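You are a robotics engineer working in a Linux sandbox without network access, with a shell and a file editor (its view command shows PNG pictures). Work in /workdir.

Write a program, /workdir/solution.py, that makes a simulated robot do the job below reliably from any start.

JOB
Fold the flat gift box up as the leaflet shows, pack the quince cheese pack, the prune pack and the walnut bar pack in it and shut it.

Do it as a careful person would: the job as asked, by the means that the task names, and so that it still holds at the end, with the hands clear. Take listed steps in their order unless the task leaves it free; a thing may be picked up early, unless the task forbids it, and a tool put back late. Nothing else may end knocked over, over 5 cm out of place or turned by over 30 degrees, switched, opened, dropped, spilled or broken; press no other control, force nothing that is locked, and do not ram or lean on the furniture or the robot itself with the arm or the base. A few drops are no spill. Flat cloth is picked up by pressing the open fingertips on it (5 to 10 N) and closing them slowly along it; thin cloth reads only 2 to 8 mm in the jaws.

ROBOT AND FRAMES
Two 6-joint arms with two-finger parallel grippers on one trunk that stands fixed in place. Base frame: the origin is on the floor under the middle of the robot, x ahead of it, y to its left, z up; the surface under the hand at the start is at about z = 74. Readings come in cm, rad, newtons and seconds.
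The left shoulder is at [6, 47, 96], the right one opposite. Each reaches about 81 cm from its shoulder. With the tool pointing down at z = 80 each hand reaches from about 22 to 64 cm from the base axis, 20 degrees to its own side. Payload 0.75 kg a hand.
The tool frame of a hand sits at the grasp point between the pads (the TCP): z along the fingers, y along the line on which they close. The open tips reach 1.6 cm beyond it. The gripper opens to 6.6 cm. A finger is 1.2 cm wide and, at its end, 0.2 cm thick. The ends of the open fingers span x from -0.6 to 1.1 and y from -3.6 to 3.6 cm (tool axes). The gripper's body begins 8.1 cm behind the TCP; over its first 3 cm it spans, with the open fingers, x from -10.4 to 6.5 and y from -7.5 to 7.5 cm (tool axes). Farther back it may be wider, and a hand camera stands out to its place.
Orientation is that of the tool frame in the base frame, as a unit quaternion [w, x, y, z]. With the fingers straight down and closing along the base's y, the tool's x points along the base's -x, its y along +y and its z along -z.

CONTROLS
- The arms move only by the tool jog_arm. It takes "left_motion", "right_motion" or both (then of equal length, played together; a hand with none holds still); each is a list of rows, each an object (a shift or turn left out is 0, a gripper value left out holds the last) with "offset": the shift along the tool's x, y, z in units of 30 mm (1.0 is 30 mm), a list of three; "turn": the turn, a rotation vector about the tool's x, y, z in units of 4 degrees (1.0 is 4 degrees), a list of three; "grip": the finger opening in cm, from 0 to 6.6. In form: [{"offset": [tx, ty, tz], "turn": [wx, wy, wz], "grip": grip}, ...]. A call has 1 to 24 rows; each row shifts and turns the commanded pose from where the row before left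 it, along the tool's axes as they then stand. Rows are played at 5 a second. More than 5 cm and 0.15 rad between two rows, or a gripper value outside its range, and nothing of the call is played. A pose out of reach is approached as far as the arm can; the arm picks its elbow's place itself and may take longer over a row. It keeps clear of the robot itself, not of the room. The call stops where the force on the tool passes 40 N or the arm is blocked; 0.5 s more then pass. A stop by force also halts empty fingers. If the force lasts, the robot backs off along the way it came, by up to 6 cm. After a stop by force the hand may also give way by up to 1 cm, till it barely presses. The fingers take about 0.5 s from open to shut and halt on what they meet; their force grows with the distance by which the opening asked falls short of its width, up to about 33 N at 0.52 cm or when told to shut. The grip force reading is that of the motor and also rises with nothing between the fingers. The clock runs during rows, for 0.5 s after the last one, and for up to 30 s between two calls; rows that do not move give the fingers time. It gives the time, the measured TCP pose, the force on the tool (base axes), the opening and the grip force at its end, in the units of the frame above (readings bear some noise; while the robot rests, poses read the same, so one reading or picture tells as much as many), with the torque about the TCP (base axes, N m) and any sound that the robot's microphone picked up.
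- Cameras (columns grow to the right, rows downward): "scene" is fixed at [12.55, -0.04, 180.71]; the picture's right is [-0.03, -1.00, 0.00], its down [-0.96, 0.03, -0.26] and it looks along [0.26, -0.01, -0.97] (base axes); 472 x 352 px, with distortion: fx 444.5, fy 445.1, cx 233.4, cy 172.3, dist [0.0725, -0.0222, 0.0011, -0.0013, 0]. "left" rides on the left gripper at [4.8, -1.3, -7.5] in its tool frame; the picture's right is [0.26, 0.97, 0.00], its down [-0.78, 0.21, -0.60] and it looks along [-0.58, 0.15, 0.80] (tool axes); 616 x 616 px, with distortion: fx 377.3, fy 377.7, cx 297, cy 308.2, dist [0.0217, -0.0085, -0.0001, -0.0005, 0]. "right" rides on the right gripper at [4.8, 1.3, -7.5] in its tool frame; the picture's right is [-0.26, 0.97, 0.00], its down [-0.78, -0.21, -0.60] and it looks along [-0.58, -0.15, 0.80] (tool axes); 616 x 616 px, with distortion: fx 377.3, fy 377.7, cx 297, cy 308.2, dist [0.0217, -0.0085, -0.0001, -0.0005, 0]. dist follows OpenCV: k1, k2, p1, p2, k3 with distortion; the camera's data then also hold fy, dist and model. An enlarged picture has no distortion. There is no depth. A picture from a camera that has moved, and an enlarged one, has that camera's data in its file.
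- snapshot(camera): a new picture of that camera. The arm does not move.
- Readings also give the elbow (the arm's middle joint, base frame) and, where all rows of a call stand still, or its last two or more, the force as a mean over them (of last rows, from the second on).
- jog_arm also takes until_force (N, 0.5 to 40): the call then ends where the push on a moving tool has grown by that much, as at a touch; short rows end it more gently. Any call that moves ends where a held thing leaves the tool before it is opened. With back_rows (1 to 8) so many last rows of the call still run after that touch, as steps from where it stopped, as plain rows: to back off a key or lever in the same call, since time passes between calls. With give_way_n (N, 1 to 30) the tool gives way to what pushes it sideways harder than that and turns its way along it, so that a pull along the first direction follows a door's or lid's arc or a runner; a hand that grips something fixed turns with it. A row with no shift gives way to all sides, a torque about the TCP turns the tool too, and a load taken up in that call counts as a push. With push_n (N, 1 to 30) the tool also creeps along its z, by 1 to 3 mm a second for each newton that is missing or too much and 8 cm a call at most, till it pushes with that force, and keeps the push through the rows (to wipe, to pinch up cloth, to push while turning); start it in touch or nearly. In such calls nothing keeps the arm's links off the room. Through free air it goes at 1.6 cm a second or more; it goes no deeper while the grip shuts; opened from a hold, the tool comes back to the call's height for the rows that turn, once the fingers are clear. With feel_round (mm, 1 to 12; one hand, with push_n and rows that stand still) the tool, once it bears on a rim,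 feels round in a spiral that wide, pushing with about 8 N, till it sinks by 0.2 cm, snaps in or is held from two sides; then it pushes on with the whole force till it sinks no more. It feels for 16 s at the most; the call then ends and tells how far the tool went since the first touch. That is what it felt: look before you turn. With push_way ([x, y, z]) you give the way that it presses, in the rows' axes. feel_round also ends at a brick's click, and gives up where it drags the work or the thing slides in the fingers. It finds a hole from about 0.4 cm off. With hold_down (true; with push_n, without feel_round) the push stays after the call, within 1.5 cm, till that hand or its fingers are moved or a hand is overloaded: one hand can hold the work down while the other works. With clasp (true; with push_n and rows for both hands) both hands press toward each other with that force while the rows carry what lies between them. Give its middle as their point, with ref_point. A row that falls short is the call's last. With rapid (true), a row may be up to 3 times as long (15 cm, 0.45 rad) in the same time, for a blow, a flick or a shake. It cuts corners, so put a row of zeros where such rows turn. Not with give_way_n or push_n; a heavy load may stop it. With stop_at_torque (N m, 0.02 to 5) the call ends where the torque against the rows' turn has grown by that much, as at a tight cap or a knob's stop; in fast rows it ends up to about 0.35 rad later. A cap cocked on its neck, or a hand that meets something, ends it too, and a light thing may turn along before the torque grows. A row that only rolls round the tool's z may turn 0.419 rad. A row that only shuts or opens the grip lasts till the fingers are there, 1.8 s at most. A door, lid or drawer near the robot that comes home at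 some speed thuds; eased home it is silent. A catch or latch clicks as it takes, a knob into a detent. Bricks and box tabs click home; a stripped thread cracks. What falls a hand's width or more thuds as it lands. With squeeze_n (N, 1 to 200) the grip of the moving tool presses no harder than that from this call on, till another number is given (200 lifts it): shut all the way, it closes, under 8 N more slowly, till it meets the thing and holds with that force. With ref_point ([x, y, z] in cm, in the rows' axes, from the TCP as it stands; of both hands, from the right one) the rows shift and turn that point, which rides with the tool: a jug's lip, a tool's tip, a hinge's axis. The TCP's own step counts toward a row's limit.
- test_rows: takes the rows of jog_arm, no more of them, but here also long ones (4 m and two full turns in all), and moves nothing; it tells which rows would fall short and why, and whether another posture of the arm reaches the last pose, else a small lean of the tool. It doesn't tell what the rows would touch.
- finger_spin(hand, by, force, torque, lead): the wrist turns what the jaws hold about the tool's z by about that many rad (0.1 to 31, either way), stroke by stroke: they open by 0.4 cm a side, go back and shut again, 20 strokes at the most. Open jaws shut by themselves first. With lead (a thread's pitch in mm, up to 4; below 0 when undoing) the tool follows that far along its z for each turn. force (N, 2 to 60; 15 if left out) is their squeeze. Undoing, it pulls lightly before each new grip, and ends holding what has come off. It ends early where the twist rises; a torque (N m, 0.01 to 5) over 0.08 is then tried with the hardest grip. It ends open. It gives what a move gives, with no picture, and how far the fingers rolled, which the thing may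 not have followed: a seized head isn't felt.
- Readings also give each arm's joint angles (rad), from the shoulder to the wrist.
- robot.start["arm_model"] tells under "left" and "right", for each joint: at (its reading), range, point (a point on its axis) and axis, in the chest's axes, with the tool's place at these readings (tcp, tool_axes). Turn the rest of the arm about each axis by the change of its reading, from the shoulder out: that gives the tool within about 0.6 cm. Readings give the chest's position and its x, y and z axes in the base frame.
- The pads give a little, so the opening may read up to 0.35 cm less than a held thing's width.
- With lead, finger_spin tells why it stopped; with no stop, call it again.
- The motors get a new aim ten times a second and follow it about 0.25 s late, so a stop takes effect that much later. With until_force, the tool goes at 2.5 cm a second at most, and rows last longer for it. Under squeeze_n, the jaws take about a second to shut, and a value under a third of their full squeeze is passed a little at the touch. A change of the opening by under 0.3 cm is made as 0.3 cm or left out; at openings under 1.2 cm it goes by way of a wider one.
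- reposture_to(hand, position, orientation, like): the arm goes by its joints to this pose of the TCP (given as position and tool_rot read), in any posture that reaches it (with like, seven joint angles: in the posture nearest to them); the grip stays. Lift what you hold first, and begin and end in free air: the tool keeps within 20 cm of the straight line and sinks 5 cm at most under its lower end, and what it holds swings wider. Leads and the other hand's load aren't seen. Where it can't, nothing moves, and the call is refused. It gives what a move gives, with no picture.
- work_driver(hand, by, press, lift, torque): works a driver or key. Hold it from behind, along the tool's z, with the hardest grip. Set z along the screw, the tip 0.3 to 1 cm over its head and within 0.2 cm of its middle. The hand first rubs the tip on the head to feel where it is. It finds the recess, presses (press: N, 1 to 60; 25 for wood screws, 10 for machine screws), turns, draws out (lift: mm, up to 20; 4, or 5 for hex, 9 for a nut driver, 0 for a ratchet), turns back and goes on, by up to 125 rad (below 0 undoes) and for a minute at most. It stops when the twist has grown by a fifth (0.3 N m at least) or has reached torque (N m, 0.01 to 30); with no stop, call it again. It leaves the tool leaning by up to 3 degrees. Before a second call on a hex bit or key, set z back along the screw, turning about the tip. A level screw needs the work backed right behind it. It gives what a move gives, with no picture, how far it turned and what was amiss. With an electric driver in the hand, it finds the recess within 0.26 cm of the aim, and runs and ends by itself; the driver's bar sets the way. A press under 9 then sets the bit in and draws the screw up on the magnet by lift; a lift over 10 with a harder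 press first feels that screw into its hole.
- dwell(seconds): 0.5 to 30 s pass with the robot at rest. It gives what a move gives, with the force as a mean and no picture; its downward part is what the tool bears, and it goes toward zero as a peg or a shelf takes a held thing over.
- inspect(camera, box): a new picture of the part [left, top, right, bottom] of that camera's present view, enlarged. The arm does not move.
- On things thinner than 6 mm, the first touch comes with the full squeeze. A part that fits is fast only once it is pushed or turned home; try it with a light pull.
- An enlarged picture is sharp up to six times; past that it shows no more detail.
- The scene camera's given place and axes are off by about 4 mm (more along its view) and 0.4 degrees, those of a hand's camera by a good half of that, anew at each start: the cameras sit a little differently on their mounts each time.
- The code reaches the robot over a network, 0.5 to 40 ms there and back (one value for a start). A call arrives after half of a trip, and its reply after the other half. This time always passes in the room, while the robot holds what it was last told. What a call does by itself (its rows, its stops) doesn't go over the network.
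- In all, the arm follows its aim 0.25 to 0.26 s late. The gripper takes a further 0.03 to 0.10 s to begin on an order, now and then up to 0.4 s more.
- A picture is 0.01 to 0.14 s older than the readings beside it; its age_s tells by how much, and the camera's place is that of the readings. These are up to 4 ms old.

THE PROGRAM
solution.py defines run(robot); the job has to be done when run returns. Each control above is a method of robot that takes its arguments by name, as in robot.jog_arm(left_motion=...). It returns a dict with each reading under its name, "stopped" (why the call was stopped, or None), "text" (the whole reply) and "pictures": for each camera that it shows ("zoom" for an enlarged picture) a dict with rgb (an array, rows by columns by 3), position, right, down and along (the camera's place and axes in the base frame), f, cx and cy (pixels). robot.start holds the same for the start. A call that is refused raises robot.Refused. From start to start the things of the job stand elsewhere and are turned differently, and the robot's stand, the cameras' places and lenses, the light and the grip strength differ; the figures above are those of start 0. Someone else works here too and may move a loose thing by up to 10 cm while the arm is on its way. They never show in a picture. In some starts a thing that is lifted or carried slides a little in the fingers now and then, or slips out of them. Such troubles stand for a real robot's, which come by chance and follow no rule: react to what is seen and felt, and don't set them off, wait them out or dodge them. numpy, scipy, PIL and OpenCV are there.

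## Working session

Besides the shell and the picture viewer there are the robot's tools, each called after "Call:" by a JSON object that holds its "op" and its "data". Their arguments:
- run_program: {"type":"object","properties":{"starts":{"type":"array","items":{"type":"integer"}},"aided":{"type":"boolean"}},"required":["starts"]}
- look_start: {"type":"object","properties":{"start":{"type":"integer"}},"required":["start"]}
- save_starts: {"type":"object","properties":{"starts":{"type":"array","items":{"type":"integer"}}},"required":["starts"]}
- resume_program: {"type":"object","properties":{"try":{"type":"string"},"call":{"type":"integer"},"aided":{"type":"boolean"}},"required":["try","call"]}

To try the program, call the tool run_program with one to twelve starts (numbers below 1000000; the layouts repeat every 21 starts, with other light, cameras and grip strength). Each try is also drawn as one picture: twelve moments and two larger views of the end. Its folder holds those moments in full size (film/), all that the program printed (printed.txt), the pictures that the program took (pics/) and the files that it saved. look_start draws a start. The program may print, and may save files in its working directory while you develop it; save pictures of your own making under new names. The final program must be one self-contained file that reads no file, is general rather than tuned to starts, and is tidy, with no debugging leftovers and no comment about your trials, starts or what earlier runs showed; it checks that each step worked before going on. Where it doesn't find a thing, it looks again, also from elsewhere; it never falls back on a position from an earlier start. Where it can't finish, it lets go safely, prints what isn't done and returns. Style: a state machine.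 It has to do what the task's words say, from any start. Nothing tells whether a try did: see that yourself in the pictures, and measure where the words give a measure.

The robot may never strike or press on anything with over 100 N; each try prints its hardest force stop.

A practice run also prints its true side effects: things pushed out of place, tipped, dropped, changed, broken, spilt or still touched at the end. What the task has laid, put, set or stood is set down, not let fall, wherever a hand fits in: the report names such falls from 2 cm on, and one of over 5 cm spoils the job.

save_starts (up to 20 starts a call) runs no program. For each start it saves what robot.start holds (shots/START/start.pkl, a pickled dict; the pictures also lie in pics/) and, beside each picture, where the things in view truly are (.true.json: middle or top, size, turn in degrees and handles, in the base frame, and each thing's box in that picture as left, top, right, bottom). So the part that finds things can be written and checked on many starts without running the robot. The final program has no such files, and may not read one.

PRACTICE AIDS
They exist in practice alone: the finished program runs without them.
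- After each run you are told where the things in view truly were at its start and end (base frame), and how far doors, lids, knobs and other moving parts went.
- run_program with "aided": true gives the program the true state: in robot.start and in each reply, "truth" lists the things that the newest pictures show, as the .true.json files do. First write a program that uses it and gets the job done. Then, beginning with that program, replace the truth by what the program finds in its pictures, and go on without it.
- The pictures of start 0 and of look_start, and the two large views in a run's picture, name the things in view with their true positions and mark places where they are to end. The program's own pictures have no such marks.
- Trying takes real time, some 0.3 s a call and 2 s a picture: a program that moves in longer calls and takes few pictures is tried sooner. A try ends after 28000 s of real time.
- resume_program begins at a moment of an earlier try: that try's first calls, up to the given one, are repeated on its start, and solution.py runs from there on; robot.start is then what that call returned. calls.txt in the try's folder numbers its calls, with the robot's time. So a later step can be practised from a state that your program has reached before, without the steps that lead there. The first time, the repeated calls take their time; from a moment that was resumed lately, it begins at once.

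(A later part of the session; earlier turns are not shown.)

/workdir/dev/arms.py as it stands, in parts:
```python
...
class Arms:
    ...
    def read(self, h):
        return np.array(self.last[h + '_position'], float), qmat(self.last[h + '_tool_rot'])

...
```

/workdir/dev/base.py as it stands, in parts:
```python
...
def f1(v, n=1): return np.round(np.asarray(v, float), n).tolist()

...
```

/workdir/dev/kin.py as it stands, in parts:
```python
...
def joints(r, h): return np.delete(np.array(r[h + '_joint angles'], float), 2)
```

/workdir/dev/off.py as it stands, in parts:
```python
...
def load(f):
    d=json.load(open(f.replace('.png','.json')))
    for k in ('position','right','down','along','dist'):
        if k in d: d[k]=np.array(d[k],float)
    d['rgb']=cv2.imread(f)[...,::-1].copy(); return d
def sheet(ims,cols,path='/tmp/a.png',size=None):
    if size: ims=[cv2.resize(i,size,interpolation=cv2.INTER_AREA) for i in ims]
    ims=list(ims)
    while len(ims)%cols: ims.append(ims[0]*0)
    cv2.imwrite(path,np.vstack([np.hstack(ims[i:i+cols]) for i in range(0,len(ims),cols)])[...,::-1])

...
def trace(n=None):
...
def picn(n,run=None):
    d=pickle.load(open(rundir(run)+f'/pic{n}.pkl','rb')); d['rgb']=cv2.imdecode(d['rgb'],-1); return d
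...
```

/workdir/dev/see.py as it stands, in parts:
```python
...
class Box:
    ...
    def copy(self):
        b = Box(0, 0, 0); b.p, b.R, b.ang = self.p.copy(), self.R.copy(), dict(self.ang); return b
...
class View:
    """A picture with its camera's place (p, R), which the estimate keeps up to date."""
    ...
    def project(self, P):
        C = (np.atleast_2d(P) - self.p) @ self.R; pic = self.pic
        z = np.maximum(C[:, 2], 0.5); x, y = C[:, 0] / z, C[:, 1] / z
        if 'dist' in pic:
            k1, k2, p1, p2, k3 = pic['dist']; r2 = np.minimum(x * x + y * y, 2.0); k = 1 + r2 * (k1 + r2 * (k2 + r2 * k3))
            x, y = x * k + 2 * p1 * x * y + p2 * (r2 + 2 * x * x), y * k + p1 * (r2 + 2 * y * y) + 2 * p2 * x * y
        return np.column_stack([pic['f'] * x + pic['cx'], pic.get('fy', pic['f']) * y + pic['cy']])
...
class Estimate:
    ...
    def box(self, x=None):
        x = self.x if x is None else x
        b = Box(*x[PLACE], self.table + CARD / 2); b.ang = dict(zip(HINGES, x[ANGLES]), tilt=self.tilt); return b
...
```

```bash
cd /workdir/dev; ./l 044_start0 170 | awk '/== front_up/{f=1} f' | grep -v "look [lr] 0.[6-9].*\]   $" | cut -c1-165
```

```text
== front_up n=258 t=590 real=885
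   choose right 1.1 (-1,) [-0.0, 1.0, 0.6, 0.1, -0.7, -0.7]
[263] look r 0.85 54 d=[-0.5,-0.1,0.3]   box=40.0,3.6,-4
[266] down r:[-0.3,-21.0,0.1] e=[-0.3,-0.6,0.0] F=[-8,-9,16] g=6.6  
[268] in r:[0.1,-19.8,0.1] e=[0.1,-0.1,0.1] F=[-7,-15,14] g=6.6  
[269] up r:[0.2,-17.9,4.2] e=[0.2,-0.4,0.1] F=[-6,-14,6] g=6.6 inner=40 top=14 
[271] look r 0.85 50 d=[-0.3,-0.2,0.3]  inner=17 top=1 
[272] under r:[0.1,-16.4,3.0] e=[0.1,-0.8,-0.3] F=[0,-4,-7] g=3.06 front=4 inner=28 top=7 
[274] shut r:[0.2,-16.3,3.0] e=[0.2,0.4,0.4] F=[0,4,1] g=0.2 front=10 inner=34 top=9 
[275] front up r:[-0.3,-9.7,8.1] e=[-0.3,-0.9,-0.7] F=[-13,-17,-3] g=0.2 front=86 inner=8 near_fe=89 near=83 far_fe=89 far=83 top=0 box=39.7,3.3,-5
[281] look s 0.88 429 d=[-0.3,-0.2,0.1] WRONG {near: 87/83} front=48 inner=16 near_fe=84 far_fe?=85 top=2 
== front_top n=281 t=640 real=980
   choose right 0.7 (1,) [-0.0, 5.0, 0.4, 0.4, -0.1, -0.9]
   place [35.0, 4.0, 0.0] 1.2
[283] look r 0.85 82 d=[-0.3,-0.2,0.0] WRONG {near: 87/83}  
[286] look l 0.92 47 d=[-0.4,-0.2,0.0] WRONG {near: 87/83}  box=39.8,3.4,-5
[289] dragged l:[-6.4,22.7,0.6] e=[0.3,0.5,0.0] F=[7,-2,1] g=4.96 r:[-3.3,-3.1,0.7] e=[2.0,-1.3,0.1] F=[6,-4,7] g=4.96 front=46 box=36.9,4.0,-1
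[294] look s 0.83 406 d=[-0.4,-0.2,0.0] WRONG {near: 87/83}  box=36.1,4.6,-2
   choose right 1.3 (1,) [-0.0, 5.0, 0.4, 0.4, -0.1, -0.9]
[296] look l 0.86 60 d=[-0.4,-0.2,0.0] WRONG {near: 87/83}  
[299] look r* 0.56 34 d=[-0.4,-0.1,-0.0] WRONG {near: 87/83}  box=36.1,4.5,-2
[301] look r* 0.42 14 d=[-0.4,-0.1,-0.0] WRONG {near: 87/83}  
[305] shut r:[0.1,-12.5,4.0] e=[0.1,0.2,0.0] F=[-3,-5,5] g=0.24 front=50 inner=10 top=6 
[306] top r:[0.1,-13.0,3.6] e=[0.1,0.4,0.6] F=[-5,-6,6] g=0.24 front=43 inner=11 top=34 
[307] top r:[0.1,-13.9,2.5] e=[0.1,-0.0,0.5] F=[-6,-10,8] g=0.27 front=25 inner=18 top=81 
[310] look r 0.83 41 d=[-0.3,-0.2,0.2] WRONG {near: 87/83, inner: 16/13} front=37 inner=13 top=47 
== front_roll n=310 t=695 real=1073
   choose right 1.0 (1,) [0.0, 5.0, 0.4, 0.4, -0.1, -0.9]
[316] bend r:[0.2,-7.1,2.2] e=[0.2,-1.0,-0.4] F=[-5,-7,5] g=4.45 front=89 inner=65 near_fe=90 near=89 far_fe=90 far=89 top=91 
[317] low r:[-0.1,-7.8,0.8] e=[-0.1,-0.2,0.2] F=[-8,-13,6] g=3.26 front=88 inner=63 top=89 
  STOP 318 stopped in row 8 (right hand): the held thing left the tool; the commanded pose is now the measured one
[320] squeeze 89.8/75.6/104.7 r:[0.3,-8.8,1.2] e=[0.3,0.0,0.6] F=[8,11,0] g=0.82 front=90 inner=105 top=76 box=36.2,4.6,-2
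== front_tabs n=321 t=715 real=1108
[323] look r 0.82 126 d=[-0.3,-0.2,0.1] WRONG {top: 79/76, inner: 99/103} inner=103 
  SOUND 327 click, click
[329] seat 89.8/85.7/93.5 r:[-0.1,-8.5,5.4] e=[-0.1,-0.1,-0.1] F=[-1,-1,18] g=6.6 inner=94 top=86 
[334] look s 0.84 413 d=[-0.3,-0.2,0.2]  front=89 inner?=93 
== back_up n=334 t=735 real=1146
   choose left 1.3 (15, -1) 
[336] look r* 0.48 51 d=[-0.3,-0.2,0.2]   
[340] clamp r:[-0.0,-9.0,1.7] e=[-0.0,-0.1,-0.0] F=[0,0,7] g=0.82 front=90 inner=94 near_be=83 box=36.2,4.5,-2
[341] tipped r:[-0.1,-9.6,1.8] e=[-0.1,-0.1,-0.0] F=[6,9,-6] g=0.82 back=-2 box=36.1,4.0,-2 tilt 19
[343] look l* 0.59 111 d=[-0.3,0.5,0.2]  lid=-1 box=36.1,3.9,-2 tilt 19
[345] shut l:[0.3,30.8,13.0] e=[0.3,-0.4,0.0] F=[-5,0,3] g=0.17 near_wing=0 flap=-2 
[346] level l:[0.2,29.3,13.7] e=[0.2,-0.1,0.4] F=[6,4,-5] g=0.17 r:[0.1,-8.9,2.3] e=[0.0,-0.1,0.5] F=[-6,-12,3] g=0.82 lid=13 flap=-3 box=36.2,4.7,-2 tilt 2
[347] flap l:[-0.0,7.7,25.0] e=[-0.0,0.2,0.8] F=[-6,10,-4] g=0.17 lid=11 flap=-2 box=36.1,4.8,-2 tilt 2
[353] look s 0.81 399 d=[-0.4,-0.2,-0.1] WRONG {top: 89/85} back=33 near_be=84 lid=-1 flap=-1 top=85 box=36.2,4.8,-2
== wings_in n=353 t=780 real=1222
   choose left 1.3 (-20, 1) 
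[355] look r* 0.47 50 d=[-0.4,-0.2,-0.1] WRONG {top: 89/85}  
[359] clamp r:[-0.0,-9.1,1.7] e=[-0.0,-0.3,-0.1] F=[0,2,6] g=0.82 inner=95 box=36.2,4.6,-2
[361] look l* 0.34 150 d=[-0.3,0.0,-0.0] WRONG {top: 89/85, inner: 92/95}  
[363] shut l:[11.2,24.3,10.0] e=[0.2,-0.3,0.5] F=[8,1,0] g=0.2 lid=-3 far_wing=1 
[364] far_wing l:[7.2,23.0,12.1] e=[0.1,-0.3,0.5] F=[10,-3,-5] g=0.2 lid=-4 far_wing=114 box=36.2,4.6,-3
[370] look s 0.80 400 d=[-0.3,-0.2,-0.1] WRONG {top: 88/84, inner: 92/95, back: 31/34, lid: 0/-3} back=34 lid=-3 far_wing=66 top=84 box=36.2,4.7,-2
== wings_in n=370 t=823 real=1294
   choose left 1.1 (10, -1) 
[372] look r* 0.46 51 d=[-0.3,-0.2,-0.2] WRONG {top: 88/84, inner: 92/95, back: 31/34, lid: 0/-3}  
[376] clamp r:[0.0,-8.8,2.0] e=[0.0,0.0,0.2] F=[0,-2,6] g=0.82 inner=96 
[378] look l 0.64 312 d=[-0.3,-0.2,-0.2] WRONG {top: 88/84, inner: 92/96}  
[380] shut l:[-10.8,24.2,9.8] e=[0.2,-0.3,0.3] F=[-4,2,5] g=0.2 near_be=85 lid=-5 
[381] near_wing l:[-7.1,23.1,11.8] e=[-0.0,-0.2,0.2] F=[-9,0,1] g=0.17 near_wing=113 lid=-7 flap=-4 top=85 
[387] look s 0.82 410 d=[-0.3,-0.2,0.4] WRONG {top: 88/84, inner: 92/95} back=35 inner?=95 near_be=84 near_wing=66 lid=-3 flap=-1 top=84 box=36.3,4.7,-3
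== wings_in n=387 t=865 real=1367
== flap_in n=387 t=865 real=1367
   choose left 1.3 (15, -1) 
[389] look r* 0.45 50 d=[-0.3,-0.2,0.4] WRONG {top: 88/84, inner: 92/95}  
[393] clamp r:[-0.0,-9.0,1.8] e=[-0.0,-0.1,0.0] F=[-3,-4,6] g=0.82 inner=96 box=36.3,4.6,-3
[395] look l 0.73 150 d=[-0.3,-0.1,0.4] WRONG {top: 88/84, inner: 92/96}  
[397] shut l:[0.0,29.1,13.3] e=[0.0,-0.6,0.4] F=[-2,0,3] g=0.17 lid=-1 flap=-3 
[398] flap l:[0.3,30.1,5.1] e=[0.3,0.2,0.4] F=[-6,10,4] g=0.2 flap=117 box=36.4,4.5,-3
[404] look s 0.82 423 d=[-0.4,-0.2,0.3] WRONG {top: 88/83, inner: 92/96} back=20 flap=68 top=83 
== wings_upright n=404 t=904 real=1443
   choose left -0.1 (24, 15, 1) [-2.0, 15.0, 0.6, 0.3, 0.7, -0.7]
   place [36.0, -4.0, 0.0] 1.8
[406] look r* 0.51 56 d=[-0.4,-0.2,0.3] WRONG {top: 88/83, inner: 92/96}  
[410] clamp r:[-0.1,-8.6,2.0] e=[-0.1,0.2,0.2] F=[-5,-8,5] g=0.82 back=19 inner=97 top=84 box=36.4,4.8,-3
[414] look s 0.75 375 d=[-0.2,-0.0,0.2] WRONG {top: 88/83, inner: 92/96} back=17 inner=96 top=83 box=36.3,-3.6,1
   choose left 1.3 (24, 15, -1) [-2.0, 15.0, 0.4, 0.2, 0.4, -0.9]
[416] look r* 0.37 31 d=[-0.3,-0.0,0.2] WRONG {top: 88/83, inner: 92/96}  
[419] look l* 0.58 42 d=[-0.4,-0.1,-0.7] WRONG {top: 88/83, inner: 92/96, back: -0/14} back=14 lid=0 box=36.5,-3.5,2 tilt 14
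[423] over l:[5.4,23.4,2.2] e=[0.4,-0.1,0.3] F=[12,-3,-2] g=3.64 far_wing=143 
[424] over l:[5.1,23.4,2.1] e=[0.1,-0.0,0.2] F=[8,-2,0] g=3.64 far_wing=147 
[425] over l:[4.7,23.4,2.0] e=[-0.4,0.0,0.1] F=[5,1,2] g=3.64 far_wing=153 
[426] held l:[4.5,23.5,1.8] e=[-0.6,0.0,-0.1] F=[4,1,3] g=3.6 far_wing=156 
[431] look s 0.69 360 d=[-0.3,-0.1,-0.4] WRONG {top: 88/83, inner: 92/96, back: -0/15, far_wing: 81/93} back=15 lid=-1 far_wing=93 box=36.5,-3.8,2
SETBACK wings_upright 431 the fold "far_wing" has sprung back
[434] look s 0.67 345 d=[-0.3,-0.1,-0.4] WRONG {top: 88/83, inner: 92/96, back: -0/15, far_wing: 78/93}  
== wings_upright n=434 t=974 real=1558
   choose left 1.3 (24, 15, -1) [-2.0, 15.0, 0.4, 0.2, 0.4, -0.9]
[436] look r* 0.08 9 d=[-0.3,-0.1,-0.4] WRONG {top: 88/83, inner: 92/96, back: -0/15, far_wing: 78/93}  
[437] look s* 0.59 195 d=[-0.3,-0.1,-0.4] WRONG {top: 88/83, inner: 92/96, back: -0/15, far_wing: 79/93}  
[440] look l* 0.46 56 d=[-0.6,-0.3,-0.4] WRONG {top: 88/83, inner: 92/96, back: -1/14, far_wing: 78/93} back=14 lid=0 box=36.7,-3.8,3 tilt 14
[445] over l:[5.2,23.8,1.7] e=[0.3,0.4,-0.1] F=[8,-1,-1] g=3.6 far_wing=155 
[446] held l:[5.1,23.8,1.7] e=[0.2,0.3,-0.1] F=[6,-1,0] g=3.6  
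[451] look s 0.67 347 d=[-0.3,-0.2,0.1] WRONG {top: 88/83, inner: 92/96, back: -0/16, far_wing: 78/93} back=16 lid=-1 far_wing=93 box=36.8,-4.0,3
SETBACK wings_upright 451 the fold "far_wing" has sprung back
[454] look s 0.66 344 d=[-0.3,-0.2,0.2] WRONG {top: 88/83, inner: 92/96, back: -1/16, far_wing: 78/93}  
== wings_upright n=454 t=1022 real=1638
   choose left 1.3 (24, 15, 1) [-2.0, 15.0, 0.4, -0.0, 0.4, -0.9]
[456] look r* 0.01 1 d=[-0.3,-0.2,0.2] WRONG {top: 88/83, inner: 92/96, back: -1/16, far_wing: 78/93}  
[457] look s 0.62 226 d=[-0.3,-0.2,0.2] WRONG {top: 88/83, inner: 92/96, back: -1/16, far_wing: 79/93}  
[460] look l 0.65 104 d=[-0.3,0.0,0.1] WRONG {top: 88/83, inner: 92/96, back: 0/14, far_wing: 79/93} back=14 lid=0 box=36.7,-4.2,3 tilt 14
[463] over l:[4.8,23.7,1.4] e=[0.1,0.3,-0.2] F=[10,-3,-2] g=3.6 far_wing=162 box=36.7,-4.1,3 tilt 14
[464] held l:[4.7,23.7,1.5] e=[-0.0,0.3,-0.2] F=[7,-1,0] g=3.6  box=36.8,-4.1,4 tilt 14
[469] look s 0.67 348 d=[-0.3,-0.1,-0.6] WRONG {top: 88/83, inner: 92/96, back: -0/16, far_wing: 83/97} back=16 lid=-1 far_wing=97 box=36.8,-4.5,4
== wings_upright n=469 t=1066 real=1715
   choose left -0.4 (22, 5, 1) [-0.0, 16.0, 0.4, 0.0, 0.4, -0.9]
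   place [38.0, -6.0, 0.0] 1.8
[471] look r* 0.46 50 d=[-0.3,-0.1,-0.6] WRONG {top: 88/83, inner: 92/96, back: -0/16, far_wing: 83/97}  
[475] clamp r:[0.1,-8.9,1.7] e=[0.1,-0.1,-0.1] F=[-6,-4,5] g=0.82 inner=97 
[479] look s 0.68 354 d=[-0.3,-0.1,-0.5] WRONG {top: 88/82, inner: 92/97, back: -0/16, far_wing: 83/97} top=82 box=38.0,-5.5,1
   choose left 1.3 (24, 5, 1) [-2.0, 15.0, 0.4, 0.2, 0.4, -0.9]
[481] look r* 0.04 4 d=[-0.3,-0.1,-0.5] WRONG {top: 88/82, inner: 92/97, back: -0/16, far_wing: 83/97}  
[482] look s* 0.59 197 d=[-0.3,-0.1,-0.5] WRONG {top: 88/82, inner: 92/97, back: -0/16, far_wing: 83/97}  
[485] look l* 0.54 20 d=[-0.7,-0.3,0.0] WRONG {top: 88/82, inner: 92/97, back: 0/14, far_wing: 83/97} back=14 near_be=83 lid=0 box=38.1,-5.3,1 tilt 14
[488] over l:[-5.6,23.8,1.4] e=[-0.6,0.0,-0.4] F=[-10,4,6] g=3.64 near_wing=152 
[489] held l:[-5.4,23.8,1.5] e=[-0.4,-0.0,-0.3] F=[-7,3,6] g=3.64 near_wing=154 box=38.1,-5.4,1 tilt 14
[494] look s 0.63 354 d=[-0.3,-0.1,0.3] WRONG {top: 88/82, inner: 93/97, back: 0/16, far_wing: 83/97, near_wing: 97/92} back=16 near_wing=92 lid=-1 box=38.1,-5.7,1
== wings_upright n=494 t=1131 real=1818
== lid_up n=494 t=1131 real=1818
   choose left 1.3 (0, -1) 
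[496] look r* 0.47 51 d=[-0.3,-0.1,0.3] WRONG {top: 88/82, inner: 93/97, back: 0/16, far_wing: 83/97, near_wing: 97/92}  
[500] clamp r:[-0.2,-8.9,1.6] e=[-0.2,-0.1,-0.2] F=[-5,-5,3] g=0.82 inner=98 top=83 box=38.1,-5.6,1
[503] under l:[-0.1,29.0,6.3] e=[-0.1,-0.1,-0.2] F=[5,0,-8] g=0.0 near_wing=91 top=82 box=38.0,-6.0,1 tilt 11
[505] stood l:[0.3,0.4,17.8] e=[0.3,0.4,0.3] F=[-9,17,3] g=0.0 lid=33 flap=67 top=83 box=38.6,-6.0,0
[511] look s 0.72 430 d=[-0.3,-0.1,-0.1] WRONG {top: 88/82, inner: 93/98, far_wing: 83/97, near_wing: 96/91} back=42 near_be?=85 lid=15 far_be?=85 top=82 box=38.5,-5
== pack n=511 t=1177 real=1909
[512] pack quince s 0.94 d=[-0.4,0.3,1.3]  
[513] pack quince s 0.97 d=[-0.5,0.2,0.4]  
   pack quince 1.5 (-12, 1, 0)
[515] pack quince r 0.97 d=[-0.5,-0.1,0.7]  
[519] grasp r:[5.6,-22.4,0.5] e=[0.0,-0.1,-0.1] F=[-1,1,4] g=4.45  
[521] look r 0.62 25 d=[-0.3,-0.1,-0.1] WRONG {top: 88/82, inner: 93/98, far_wing: 83/97, near_wing: 96/91}  
[525] down r:[3.5,3.4,0.8] e=[0.2,-0.2,-0.1] F=[-8,-9,9] g=4.45  
[528] pack quince r 0.61 d=[2.5,2.2,2.8]  true in box [3.6,3.4,1.3] 90 tilt 0
[530] pack quince s 0.97 d=[-0.3,0.0,-1.5]  true in box [3.6,3.4,1.3] 90 tilt 0
[531] pack quince s 1.00 d=[-0.5,-0.1,-0.0]  true in box [3.6,3.4,1.3] 90 tilt 0
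== pack n=531 t=1202 real=1955
[532] pack prune s 1.00 d=[-0.5,0.2,-1.0]  
[533] pack prune s 1.00 d=[-0.6,0.2,-0.7]  
   pack prune 1.5 (0, 1, 0)
[535] pack prune r 1.00 d=[-0.4,-0.2,-0.5]  
[538] grasp r:[17.9,-23.7,0.4] e=[-0.1,0.1,-0.1] F=[-6,-1,5] g=4.76  box=38.6,-5.8,1
[540] look r 0.96 23 d=[-0.4,-0.1,-0.1] WRONG {top: 88/82, inner: 93/98, far_wing: 83/97, near_wing: 96/91}  
[542] down r:[-3.6,2.7,0.6] e=[-0.2,-0.2,-0.2] F=[-1,-2,6] g=4.76  
[545] pack prune r 1.00 d=[-0.4,-0.2,0.3]  true in box [-3.6,2.7,1.3] 90 tilt 0
== pack n=545 t=1222 real=1990
[547] pack walnut s 1.00 d=[-0.2,0.3,-2.1]  
[548] pack walnut s 1.00 d=[-0.3,0.2,-1.1]  
   pack walnut 1.5 (0, 1, 0)
[550] pack walnut r 1.00 d=[-0.4,-0.2,-0.8]  
[555] grasp r:[-6.7,-23.2,0.2] e=[-0.1,-0.0,-0.1] F=[-3,-2,4] g=3.94  box=38.5,-5.8,1
[557] look r 0.67 44 d=[-0.3,-0.2,-0.1] WRONG {top: 88/82, inner: 93/98, far_wing: 83/97, near_wing: 96/91}  
[561] down r:[3.1,-4.1,0.9] e=[0.3,-0.1,0.3] F=[-6,-6,11] g=3.94  
[564] pack walnut r 1.00 d=[-0.3,-0.1,-0.6]  true in box [3.3,-3.9,1.2] 0 tilt 0
== pack n=564 t=1250 real=2037
== shut_lid n=564 t=1250 real=2037
[567] look s* 0.63 378 d=[-0.3,-0.1,0.2] WRONG {top: 88/82, inner: 93/98, far_wing: 83/97, near_wing: 96/91} back?=41 box=38.5,-6.2,0
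   choose left 1.3 (1,) 
[569] look l 0.69 123 d=[-0.3,-0.0,0.2] WRONG {top: 88/82, inner: 93/98, far_wing: 83/97, near_wing: 96/91}  
[570] upright l:[0.0,3.2,16.3] e=[0.0,0.1,-0.2] F=[-8,10,0] g=4.01 back=90 near_be=90 lid=28 far_be=90 
[571] lower l:[-0.0,0.6,8.9] e=[-0.0,-0.1,0.0] F=[-8,11,3] g=4.01 lid=66 box=38.5,-6.1,0
[573] look r* 0.51 78 d=[-0.4,-0.0,-0.1] WRONG {far_be: 85/90, near_be: 84/90, top: 88/82, inner: 93/98, far_wing: 83/97, near_wing: 96/91} lid=67 
[576] astride l:[0.0,0.5,8.8] e=[0.0,-0.1,-0.1] F=[-6,9,2] g=4.01 r:[0.0,-6.1,12.1] e=[0.0,-0.0,-0.1] F=[-7,-5,1] g=2.99 lid=68 flap=70 
[578] behind l:[0.1,10.1,4.0] e=[0.1,0.0,-0.0] F=[-7,8,3] g=6.6 r:[0.0,-6.0,12.2] e=[0.0,0.0,-0.0] F=[-7,-6,2] g=2.99  
[580] tucked l:[0.2,10.0,3.9] e=[0.2,0.0,-0.1] F=[-4,6,3] g=6.6 r:[-0.1,-4.7,10.4] e=[-0.1,0.0,-0.1] F=[-4,-7,0] g=3.03 back=86 near_be=89 lid=75 flap=98 far_be=89 b
[581] entering l:[0.2,10.0,3.9] e=[0.2,0.0,-0.1] F=[-4,5,3] g=6.6 r:[0.0,-5.1,8.6] e=[0.0,0.0,-0.1] F=[2,0,4] g=3.06 lid=81 flap=96 far_wing=96 box=38.5,-5.7,0
[582] lowered l:[0.2,10.0,3.9] e=[0.2,-0.0,-0.1] F=[-4,5,2] g=6.6 r:[0.0,-5.3,7.3] e=[0.0,0.1,-0.1] F=[-4,-2,3] g=3.03 back=87 lid=86 flap=91 
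[583] pivoted l:[0.2,10.0,3.9] e=[0.2,-0.0,-0.1] F=[-4,4,3] g=6.6 r:[-0.4,-5.4,6.4] e=[-0.4,-0.1,-0.3] F=[-6,-7,2] g=5.07 lid=88 flap=90 box=38.2,-7.2,-1
[584] pressed l:[0.2,10.0,3.9] e=[0.2,-0.0,-0.1] F=[-4,4,2] g=6.6 r:[-0.4,-5.4,5.6] e=[-0.4,-0.0,0.2] F=[-3,-2,21] g=5.07 back=88 lid=92 flap=88 
[586] off l:[0.2,12.0,9.7] e=[0.2,0.1,-0.3] F=[0,0,-7] g=6.6 r:[-0.3,-5.4,11.6] e=[-0.3,-0.0,-0.0] F=[0,0,-5] g=5.07  
[589] look s* 0.57 282 d=[-0.3,0.1,0.2] WRONG {far_be: 85/89, near_be: 84/89, top: 88/82, inner: 93/98, lid: 87/92, far_wing: 90/96}  
END back?=88 front=90 inner=98 near_be?=89 near_fe=90 near_wing=91 near=89 lid=92 flap=88 far_be?=89 far_fe?=90 far_wing=96 far=89 top=82 real=2145
```

```bash
cd /workdir/dev; ./l 044_start2 170 | awk '/== ears n=87/{f=1} /== front_up/{f=0} f' | head -30 | cut -c1-175; echo; ./l 044_start2 170 | awk '/== shut_lid/{f=1} f' | sed 's/WRONG {[^}]*}//' ; ./l 044_start16 150 | sed -n 12,34p;  ./l 044_start9 150 | sed -n 1,3p;  ./l 044_start9 150 | sed -n 12,30p
```

```text
== ears n=87 t=194 real=284
   choose right 0.9 (-1,) [-0.0, 3.0, 0.4, 0.2, -0.4, -0.9]
[89] look l* 0.30 28 d=[-0.3,0.1,0.3] WRONG {far_fe: -14/-1, far_be: -15/-1}  
[92] look r 0.80 47 d=[-0.1,0.3,0.5] WRONG {far_fe: -14/-1, far_be: -15/-1}  box=41.1,9.7,-8
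[94] shut r:[-9.2,-12.4,3.2] e=[0.3,-0.0,0.1] F=[1,5,4] g=0.2 near_fe=-11 
[96] ear r:[-6.2,-5.9,3.4] e=[0.3,0.1,0.2] F=[-8,-17,0] g=0.21 near_fe=141 near=86 box=41.1,9.6,-8
[104] look s 0.72 341 d=[-0.2,0.2,0.5] WRONG {far_fe: -14/-1, far_be: -15/-1} near_fe?=83 near=87 
== ears n=104 t=245 real=366
   choose left 0.7 (-1,) [0.0, -5.0, 0.6, 0.6, 0.4, -0.7]
   place [37.0, 2.0, 0.09] 0.9
[107] look r* 0.31 28 d=[-0.2,0.2,0.5] WRONG {far_fe: -14/-1, far_be: -15/-1}  
[110] look l* 0.20 10 d=[-0.4,-0.4,0.5] WRONG {near: 88/92, far_fe: -14/-1, far_be: -15/-1} near=92 box=41.3,10.2,-8
[111] look s* 0.60 186 d=[-0.2,0.1,0.5] WRONG {near: 88/92, far_fe: -13/-1, far_be: -15/-1}  
  STOP 113 stopped in row 3 (right hand): the force on the tool passed its limit at 40 N (the readings are from after the stop); the commanded pose is now the me
SETBACK ears 113 stopped in row 3 (right hand): the force on the tool passed its limit at 40 N (the readings are from after the stop); the commanded pose is now the measu
[122] look s 0.72 342 d=[-0.3,0.2,0.6] WRONG {far_fe: -13/-1, far_be: -15/-1} front?=1 near=85 box=41.2,9.9,-9
== ears n=122 t=275 real=412
   choose left 0.8 (-1,) [-0.0, -5.0, 0.6, 0.6, 0.4, -0.7]
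   place [37.0, 2.0, 0.09] 0.9
[125] look r* 0.26 21 d=[-0.3,0.2,0.6] WRONG {far_fe: -13/-1, far_be: -15/-1}  
[126] look s 0.66 237 d=[-0.3,0.2,0.6] WRONG {far_fe: -13/-1, far_be: -15/-1}  
[129] look l* 0.29 15 d=[-0.2,0.1,0.6] WRONG {near: 87/82, far_fe: -13/-1, far_be: -15/-1} near=82 box=41.1,10.0,-9
[130] look s* 0.59 183 d=[-0.2,0.2,0.6] WRONG {near: 87/82, far_fe: -13/-1, far_be: -15/-1}  
[132] shut l:[-9.9,12.3,3.0] e=[-0.2,-0.0,-0.0] F=[-2,-1,8] g=0.28 near_be=-12 box=41.2,10.0,-9
[134] ear l:[-6.8,6.1,3.2] e=[-0.3,0.1,0.0] F=[1,-3,7] g=0.22 near_be=142 near=85 box=41.2,10.1,-9
[142] look s 0.72 349 d=[-0.3,0.2,0.6] WRONG {far_fe: -13/-1, far_be: -15/-1} front?=0 near_be=84 near=83 
== ears n=142 t=327 real=502
   choose right -9.0 None 
   place [34.0, 4.0, 0.0] 1.6
[145] look r* 0.26 28 d=[-0.3,0.2,0.6] WRONG {far_fe: -13/-1, far_be: -14/-1}  

== shut_lid n=498 t=1106 real=1768
[500] look s* 0.49 287 d=[0.1,0.9,1.3]  back?=41 lid=14 box=36.2,-7.3,0
   find [36.0, -6.5, 0.03] 0.67
[502] look s* 0.51 299 d=[0.0,0.5,1.3]   
   choose left 1.3 (1,) 
[504] look l* 0.20 36 d=[0.0,0.5,1.3]   
[505] look s* 0.50 298 d=[0.0,0.5,1.3]   
[506] upright l:[-0.1,3.2,16.5] e=[-0.1,0.0,-0.0] F=[-7,11,0] g=4.0 back=90 near_be=90 lid=27 far_be=90 
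[507] lower l:[-0.2,0.5,9.0] e=[-0.2,-0.1,0.1] F=[-7,11,2] g=4.0 lid=65 
[509] look r* 0.52 74 d=[0.1,0.5,0.9]   
[512] astride l:[-0.3,0.5,8.8] e=[-0.2,-0.1,-0.0] F=[-5,8,3] g=4.0 r:[-0.1,-5.9,12.0] e=[-0.1,0.2,-0.1] F=[-1,-1,-1] g=2.98 back=86 lid=70 flap=70 box=36.2,-7.2,0
[515] behind l:[-0.1,10.1,3.9] e=[-0.1,0.1,-0.1] F=[-7,8,3] g=6.58 r:[-0.1,-5.9,12.1] e=[-0.1,0.2,-0.0] F=[-1,1,0] g=2.97 near_be=89 far_be=89 
[518] tucked l:[-0.1,10.1,3.8] e=[-0.1,0.1,-0.2] F=[-5,7,3] g=6.58 r:[-0.0,-4.8,10.4] e=[-0.0,-0.1,-0.1] F=[-7,-9,2] g=3.0 lid=76 flap=92 far_wing=93 box=36.2,-6.8,0
[519] entering l:[-0.2,10.1,3.8] e=[-0.2,0.1,-0.2] F=[-7,7,2] g=6.58 r:[0.0,-5.0,8.8] e=[0.0,0.1,0.1] F=[1,1,5] g=3.02 lid=81 box=36.2,-6.7,0
[520] lowered l:[-0.2,10.1,3.8] e=[-0.2,0.1,-0.2] F=[-6,8,3] g=6.58 r:[0.1,-5.1,7.4] e=[0.1,0.3,0.1] F=[0,0,5] g=2.99 back=87 lid=86 flap=91 
[521] pivoted l:[-0.2,10.1,3.8] e=[-0.2,0.0,-0.1] F=[-6,6,3] g=6.58 r:[-0.3,-5.3,6.4] e=[-0.3,0.0,-0.3] F=[-8,-7,3] g=5.02 near_be=90 lid=89 flap=90 box=35.9,-8.4,0
[522] pressed l:[-0.1,10.0,3.8] e=[-0.1,0.0,-0.2] F=[-5,7,2] g=6.58 r:[-0.3,-5.2,5.8] e=[-0.3,0.2,0.4] F=[0,2,23] g=5.03 lid=91 flap=89 
[524] off l:[0.2,11.9,9.9] e=[0.2,0.1,-0.1] F=[1,0,-6] g=6.58 r:[-0.2,-5.2,11.5] e=[-0.2,0.2,-0.1] F=[-1,-1,-6] g=5.0 near_be=89 box=36.0,-8.3,0
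[527] look s 0.65 293 d=[0.1,0.5,0.6]   
END back?=87 front=90 inner=98 near_be?=89 near_fe=90 near_wing?=90 near?=89 lid?=91 flap=89 far_be?=89 far_fe?=90 far_wing?=93 far?=89 top=82 real=1879
[23] look s 0.87 336 d=[-0.7,-0.1,-0.3]   
== clear n=23 t=53 real=63
[24] pack quince s 0.52 d=[-1.8,3.4,13.4]  
[25] pack quince s 0.74 d=[-1.1,0.7,2.1]  
[26] pack prune s 0.71 d=[-0.6,0.2,2.3]  
[27] pack prune s 0.97 d=[-0.8,0.4,0.4]  
[28] pack walnut s 0.84 d=[-0.8,0.1,-3.0]  
[29] pack walnut s 0.97 d=[-1.0,0.2,-0.7]  
   pack prune 1.5 (0, 1, 0)
[31] pack prune r 1.00 d=[-0.5,-0.1,-0.6]  
[35] grasp r:[-4.1,-35.9,0.1] e=[-0.2,0.0,-0.4] F=[-4,-2,3] g=4.73  
[39] down r:[3.6,-61.4,0.2] e=[-0.2,-0.0,-0.3] F=[0,-1,5] g=4.73  
[42] pack prune r 1.00 d=[-0.5,-0.1,-0.3]  
   pack walnut -0.4125332177862307 None
SETBACK clear 42 the walnut pack is out of reach
[46] look s 0.88 338 d=[-0.7,-0.1,-0.4]   
== clear n=46 t=80 real=100
[47] pack quince s 0.35 d=[-1.0,-0.2,-48.3]  
[48] pack quince s 0.59 d=[-2.2,2.6,4.4] SIDE 
[50] pack quince r 0.97 d=[-0.6,0.0,-0.9]  
[52] pack prune s 0.55 d=[-0.8,0.5,4.8]  
[53] pack prune s 0.65 d=[-1.0,0.8,16.2]  
[55] pack prune r 1.00 d=[-0.6,-0.0,-0.4]  
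== orient n=0 t=0 real=0
   find [46.5, 9.0, -0.24] 0.88
   room {'left': (30, 40, 102), 'right': (30, -40, 102)} [[72.0, -16.0], [70.0, 26.0]] 1.0 27.0
[23] look s 0.95 384 d=[-0.3,-0.0,-0.3]   
== clear n=23 t=54 real=65
[24] pack quince s 0.90 d=[-0.2,0.3,2.0]  
[25] pack quince s 1.00 d=[-0.2,0.3,0.6]  
[26] pack prune s 0.84 d=[-0.2,0.4,0.7]  
[27] pack prune s 1.00 d=[-0.3,0.4,-0.3]  
[28] pack walnut s 0.90 d=[-0.2,0.3,-0.2]  
[29] pack walnut s 1.00 d=[-0.4,0.4,0.1]  
   pack walnut 1.5 (0, -1, 0)
[31] pack walnut r 1.00 d=[-0.1,-0.3,-0.5]  
[34] grasp r:[10.7,-30.2,0.1] e=[-0.1,-0.3,-0.2] F=[0,1,8] g=3.96  
[37] down r:[16.0,-47.0,0.1] e=[-0.2,-0.3,-0.2] F=[2,1,4] g=3.93  
[40] pack walnut r 0.97 d=[-0.2,-0.2,0.1]  
SETBACK clear 40 there is no free place on the table
[44] look s 0.96 384 d=[-0.3,-0.1,-0.3]   
== clear n=44 t=77 real=98
[45] pack quince s 0.90 d=[-0.2,0.3,1.5]  
[46] pack quince s 1.00 d=[-0.2,0.3,0.6]  
[47] pack prune s 0.84 d=[-0.2,0.4,0.1]  
```

```bash
cd /workdir; python3 - <<'E'
import json,glob
for n in range(21):
    f=sorted(glob.glob(f'shots/{n}/pics/*scene*.true.json'))[0]
    T=json.load(open(f)); T=T if isinstance(T,list) else T.get('things',T)
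    s=''
    for x in T:
        nm=x['name']
        if 'pack' in nm: s+=f" {nm[0]}({x['centre'][0]:.0f},{x['centre'][1]:.0f},{x['yaw']:.0f})"
        elif nm=='flat gift box': s=f" box({x['centre'][0]:.0f},{x['centre'][1]:.0f},{x['yaw']:.0f})"+s
    print(n,s)
E
ls runs/044_start2 runs/044_start2/film
```

```text
0  box(38,11,9) q(42,-21,-172) p(57,-29,-85) w(34,-25,-78)
1  box(33,11,-22) q(25,-11,-13) p(47,-13,-25) w(43,-27,34)
2  box(32,4,11) q(26,-45,72) p(30,-29,-116) w(44,-43,-3)
3  box(40,5,-27) q(40,-20,-167) p(28,-24,-88) w(49,-30,-5)
4  box(33,15,-26) q(26,-31,14) p(29,-19,-90) w(43,-16,-29)
5  box(34,5,-8) q(30,-26,-164) p(32,-41,-73) w(42,-21,80)
6  box(40,8,-19) q(38,-22,1) p(41,-35,69) w(52,-18,-28)
7  box(26,9,-11) q(27,-17,14) p(30,-28,-146) w(45,-29,-144)
8  box(42,15,19) q(52,-31,-104) p(40,-32,-149) w(45,-17,144)
9  box(46,8,-14) q(35,-18,-65) p(41,-34,-165) w(49,-23,125)
10  box(44,-1,18) q(26,-22,92) p(38,-33,83) w(53,-31,-129)
11  box(35,10,-28) q(27,-18,-26) p(57,-31,46) w(43,-16,82)
12  box(45,9,17) q(26,-35,-54) p(46,-30,-14) w(25,-9,-92)
13  box(35,21,-9) q(26,-19,146) p(37,-15,-95) w(54,-14,131)
14  box(39,8,17) q(27,-14,-124) p(30,-43,66) w(36,-30,30)
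15  box(44,8,11) q(26,-15,-45) p(28,-36,92) w(57,-24,30)
16  box(51,21,-9) q(41,-31,-174) p(41,-14,131) w(57,-11,104)
17  box(37,17,-12) q(51,-30,108) p(45,-7,-62) w(33,-20,159)
18  box(37,8,2) q(36,-32,-73) p(28,-19,-156) w(45,-30,-92)
19  box(34,1,-8) q(37,-26,161) p(26,-24,44) w(55,-28,-42)
20  box(40,5,-25) q(48,-30,119) p(28,-32,-82) w(39,-41,23)
runs/044_start2:
calls.txt
ck_back_up268.pkl
ck_calibrate4.pkl
ck_clear20.pkl
ck_ears104.pkl
ck_ears142.pkl
ck_ears190.pkl
ck_ears207.pkl
ck_ears87.pkl
ck_flap_in333.pkl
ck_front_roll246.pkl
ck_front_tabs255.pkl
ck_front_top230.pkl
ck_front_up207.pkl
ck_lid_up427.pkl
ck_pack443.pkl
ck_pack463.pkl
ck_pack480.pkl
ck_pack498.pkl
ck_shut_lid498.pkl
ck_sides26.pkl
ck_sides49.pkl
ck_sides87.pkl
ck_wings_in288.pkl
ck_wings_in306.pkl
ck_wings_in333.pkl
ck_wings_upright350.pkl
ck_wings_upright368.pkl
ck_wings_upright427.pkl
film
film.png
log.txt
pic104.pkl
pic107.pkl
pic110.pkl
pic111.pkl
pic12.pkl
pic122.pkl
pic125.pkl
pic126.pkl
pic129.pkl
pic130.pkl
pic14.pkl
pic142.pkl
pic145.pkl
pic146.pkl
pic149.pkl
pic157.pkl
pic159.pkl
pic160.pkl
pic163.pkl
pic17.pkl
pic171.pkl
pic173.pkl
pic174.pkl
pic178.pkl
pic190.pkl
pic192.pkl
pic195.pkl
pic196.pkl
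pic20.pkl
pic207.pkl
pic209.pkl
pic21.pkl
pic212.pkl
pic214.pkl
pic22.pkl
pic220.pkl
pic23.pkl
pic230.pkl
pic232.pkl
pic235.pkl
pic237.pkl
pic24.pkl
pic246.pkl
pic25.pkl
pic257.pkl
pic26.pkl
pic268.pkl
pic270.pkl
pic277.pkl
pic278.pkl
pic28.pkl
pic288.pkl
pic290.pkl
pic297.pkl
pic3.pkl
pic306.pkl
pic308.pkl
pic31.pkl
pic316.pkl
pic318.pkl
pic324.pkl
pic33.pkl
pic333.pkl
pic335.pkl
pic341.pkl
pic350.pkl
pic353.pkl
pic354.pkl
pic357.pkl
pic368.pkl
pic370.pkl
pic378.pkl
pic379.pkl
pic380.pkl
pic383.pkl
pic384.pkl
pic387.pkl
pic39.pkl
pic4.pkl
pic400.pkl
pic401.pkl
pic402.pkl
pic406.pkl
pic407.pkl
pic408.pkl
pic411.pkl
pic412.pkl
pic415.pkl
pic425.pkl
pic426.pkl
pic427.pkl
pic429.pkl
pic443.pkl
pic444.pkl
pic445.pkl
pic447.pkl
pic453.pkl
pic458.pkl
pic460.pkl
pic461.pkl
pic463.pkl
pic465.pkl
pic466.pkl
pic468.pkl
pic475.pkl
pic480.pkl
pic482.pkl
pic483.pkl
pic485.pkl
pic49.pkl
pic491.pkl
pic498.pkl
pic500.pkl
pic501.pkl
pic502.pkl
pic504.pkl
pic505.pkl
pic509.pkl
pic51.pkl
pic527.pkl
pic54.pkl
pic6.pkl
pic63.pkl
pic66.pkl
pic69.pkl
pic71.pkl
pic77.pkl
pic8.pkl
pic87.pkl
pic89.pkl
pic92.pkl
pics
printed.txt
solution.py
trace.pkl

runs/044_start2/film:
00_0s.png
01_43s.png
02_73s.png
03_136s.png
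04_218s.png
05_351s.png
06_486s.png
07_676s.png
08_837s.png
09_927s.png
10_1053s.png
11_1166s.png
```

```bash
cd /workdir/dev; python3 - <<'E'
exec(open('off.py').read())
T=trace('044_start2')
for t in T[104:120]:
    r=t[2]
    print(t[0],t[4],f1(r['right_position']),f1(r['right_force'],0),'aim',f1(t[3]['right'][0]),'|',f1(r['left_position']),f1(r['left_force'],0),r['left_gripper_width'],f1(joints(r,'right'),2))
print(T[113][2]['text'][:700])
ims=[cv2.resize(picn(n,'044_start2')['rgb'],(600,600)) for n in (107,110,111)]
sheet(ims,3)
E
```

```text
104 inspect [23.1, -45.3, 104.1] [5.0, 1.0, 2.0] aim [24.0, -45.0, 104.0] | [30.7, 40.2, 102.3] [7.0, -3.0, 3.0] 6.54 [0.09, -0.61, 2.17, 0.01, 1.6, 0.11]
105 jog_arm [41.8, 0.5, 83.6] [-6.0, -10.0, 2.0] aim [39.3, 4.3, 81.9] | [30.6, 40.2, 102.2] [5.0, -2.0, 1.0] 6.54 [1.09, 0.7, 1.47, -1.01, 0.6, 1.46]
106 jog_arm [39.8, 3.1, 81.8] [-5.0, -10.0, 3.0] aim [39.3, 4.3, 81.9] | [30.6, 40.2, 102.2] [6.0, -2.0, 2.0] 6.54 [1.13, 0.76, 1.44, -1.06, 0.57, 1.52]
107 snapshot [39.8, 3.1, 81.8] [-5.0, -10.0, 3.0] aim [39.3, 4.3, 81.9] | [30.6, 40.2, 102.2] [6.0, -2.0, 2.0] 6.54 [1.13, 0.76, 1.44, -1.06, 0.57, 1.52]
108 jog_arm [40.5, 3.7, 77.6] [-6.0, -13.0, 28.0] aim [39.2, 4.3, 75.9] | [30.6, 40.2, 102.2] [6.0, -2.0, 1.0] 6.54 [1.13, 0.87, 1.4, -1.2, 0.52, 1.72]
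109 jog_arm [40.5, 3.7, 77.6] [-5.0, -12.0, 28.0] aim [39.2, 4.3, 75.9] | [33.1, 22.7, 82.6] [1.0, 1.0, 4.0] 3.05 [1.12, 0.87, 1.4, -1.2, 0.52, 1.72]
110 snapshot [40.5, 3.7, 77.6] [-5.0, -12.0, 28.0] aim [39.2, 4.3, 75.9] | [33.1, 22.7, 82.6] [1.0, 1.0, 4.0] 3.05 [1.12, 0.87, 1.4, -1.2, 0.52, 1.72]
111 inspect [40.5, 3.7, 77.6] [-5.0, -12.0, 28.0] aim [39.2, 4.3, 75.9] | [33.1, 22.7, 82.6] [1.0, 1.0, 4.0] 3.05 [1.12, 0.87, 1.4, -1.2, 0.52, 1.72]
112 jog_arm [40.5, 3.7, 77.5] [-4.0, -11.0, 29.0] aim [39.2, 4.3, 75.9] | [33.5, 23.3, 78.7] [0.0, -0.0, 4.0] 3.05 [1.12, 0.87, 1.4, -1.2, 0.52, 1.73]
113 jog_arm [40.5, 3.2, 76.1] [-1.0, 0.0, 0.0] aim [39.2, 4.3, 75.9] | [33.5, 23.3, 78.6] [1.0, -2.0, -0.0] 0.2 [1.12, 0.9, 1.4, -1.22, 0.52, 1.73]
114 jog_arm [40.5, 3.2, 76.1] [0.0, 1.0, 1.0] aim [39.5, 4.4, 76.1] | [33.5, 23.0, 84.2] [0.0, 1.0, -5.0] 1.71 [1.12, 0.9, 1.4, -1.21, 0.52, 1.73]
115 jog_arm [40.4, 3.1, 76.0] [5.0, 7.0, 5.0] aim [39.2, 4.3, 75.9] | [33.5, 23.0, 84.2] [1.0, -1.0, -6.0] 1.71 [1.12, 0.89, 1.41, -1.22, 0.52, 1.71]
116 jog_arm [40.3, 3.6, 83.2] [5.0, 11.0, -6.0] aim [39.2, 4.3, 81.9] | [33.5, 23.0, 84.3] [0.0, 0.0, -5.0] 1.71 [1.13, 0.74, 1.42, -1.03, 0.57, 1.5]
117 jog_arm [40.3, 3.6, 83.2] [4.0, 10.0, -6.0] aim [39.2, 4.3, 81.9] | [30.7, 39.8, 102.5] [2.0, -2.0, -3.0] 6.57 [1.13, 0.74, 1.42, -1.03, 0.57, 1.5]
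118 jog_arm [24.9, -45.3, 104.0] [5.0, 1.0, 4.0] aim [24.0, -45.0, 104.0] | [30.7, 39.8, 102.6] [3.0, -3.0, -1.0] 6.57 [0.1, -0.57, 2.15, -0.0, 1.55, 0.14]
119 jog_arm [23.1, -45.4, 104.1] [5.0, 2.0, 4.0] aim [24.0, -45.0, 104.0] | [30.7, 39.8, 102.6] [4.0, -2.0, -2.0] 6.57 [0.05, -0.62, 2.18, 0.04, 1.59, 0.08]
clock: 260.3
left_position: [33.52, 23.31, 78.55]
left_tool_rot: [-0.018, 0.709, -0.704, 0.03]
left_force: [1.2, -1.7, -0.5]
left_mean force: [-0.19, -0.94, 3.38]
left_wrist_torque: [0.01, -0.07, -0.02]
left_gripper_width: 0.2
left_grasp_force: 23.6
left_joint angles: [0.728, 0.367, 0.0, 2.1, -0.054, 0.614, 2.349]
left_elbow: [18.18, 36.2, 121.9]
right_position: [40.49, 3.23, 76.08]
right_tool_rot: [0.375, -0.18, 0.906, 0.08]
right_force: [-0.9, 0.3, 0.5]
right_mean force: [-4.0, -9.62, 27.91]
right_wrist_torque: [-0.08, -0.04, 0.16]
right_gripper_width: 4.93
right_grasp_force: 0.1
right_joint angles: [1.122, 0.895, 0.0, 1.403, -1.215, 0.518, 1.731]
right_elbow: [17.8, -22.59, 110.09]
left j
```

View /tmp/a.png

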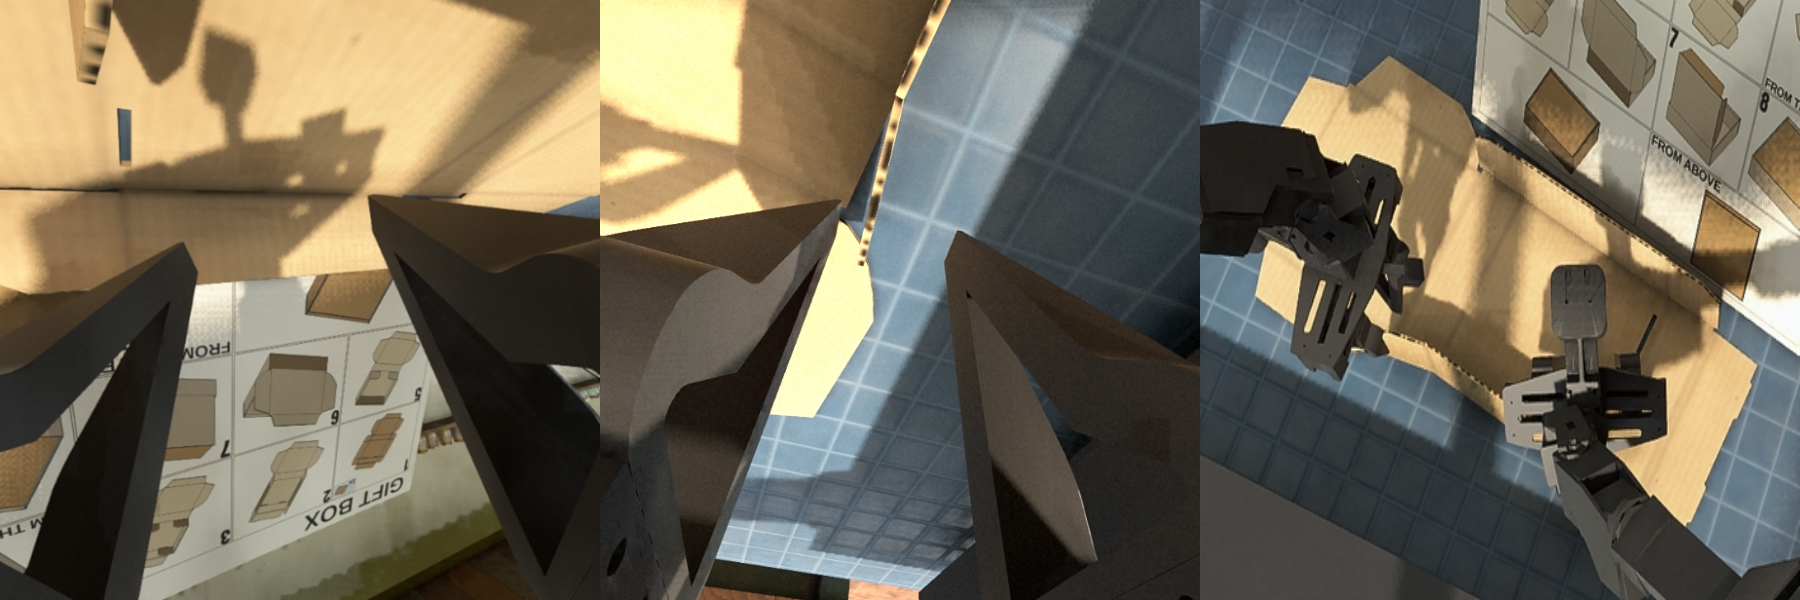

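```bash
cd /workdir/dev; python3 - <<'E'
exec(open('off.py').read())
ims=[]
for n in (9,16,2,12,18,19):
    f=sorted(glob.glob(f'/workdir/shots/{n}/pics/*scene.png'))[0]; p=load(f); w=View(p,'scene')
    im=p['rgb'].copy()
    for x in range(20,71,10):
        for y in range(-60,-9,10):
            u=w.project(np.array([[x,y,74.]]))[0]; cv2.circle(im,tuple(int(v) for v in u),2,(255,0,0) if y!=-50 else (255,255,0),-1)
    ims.append(cv2.resize(im,None,fx=1.3,fy=1.3))
sheet(ims,3)
E
```

```text
(no output)
```

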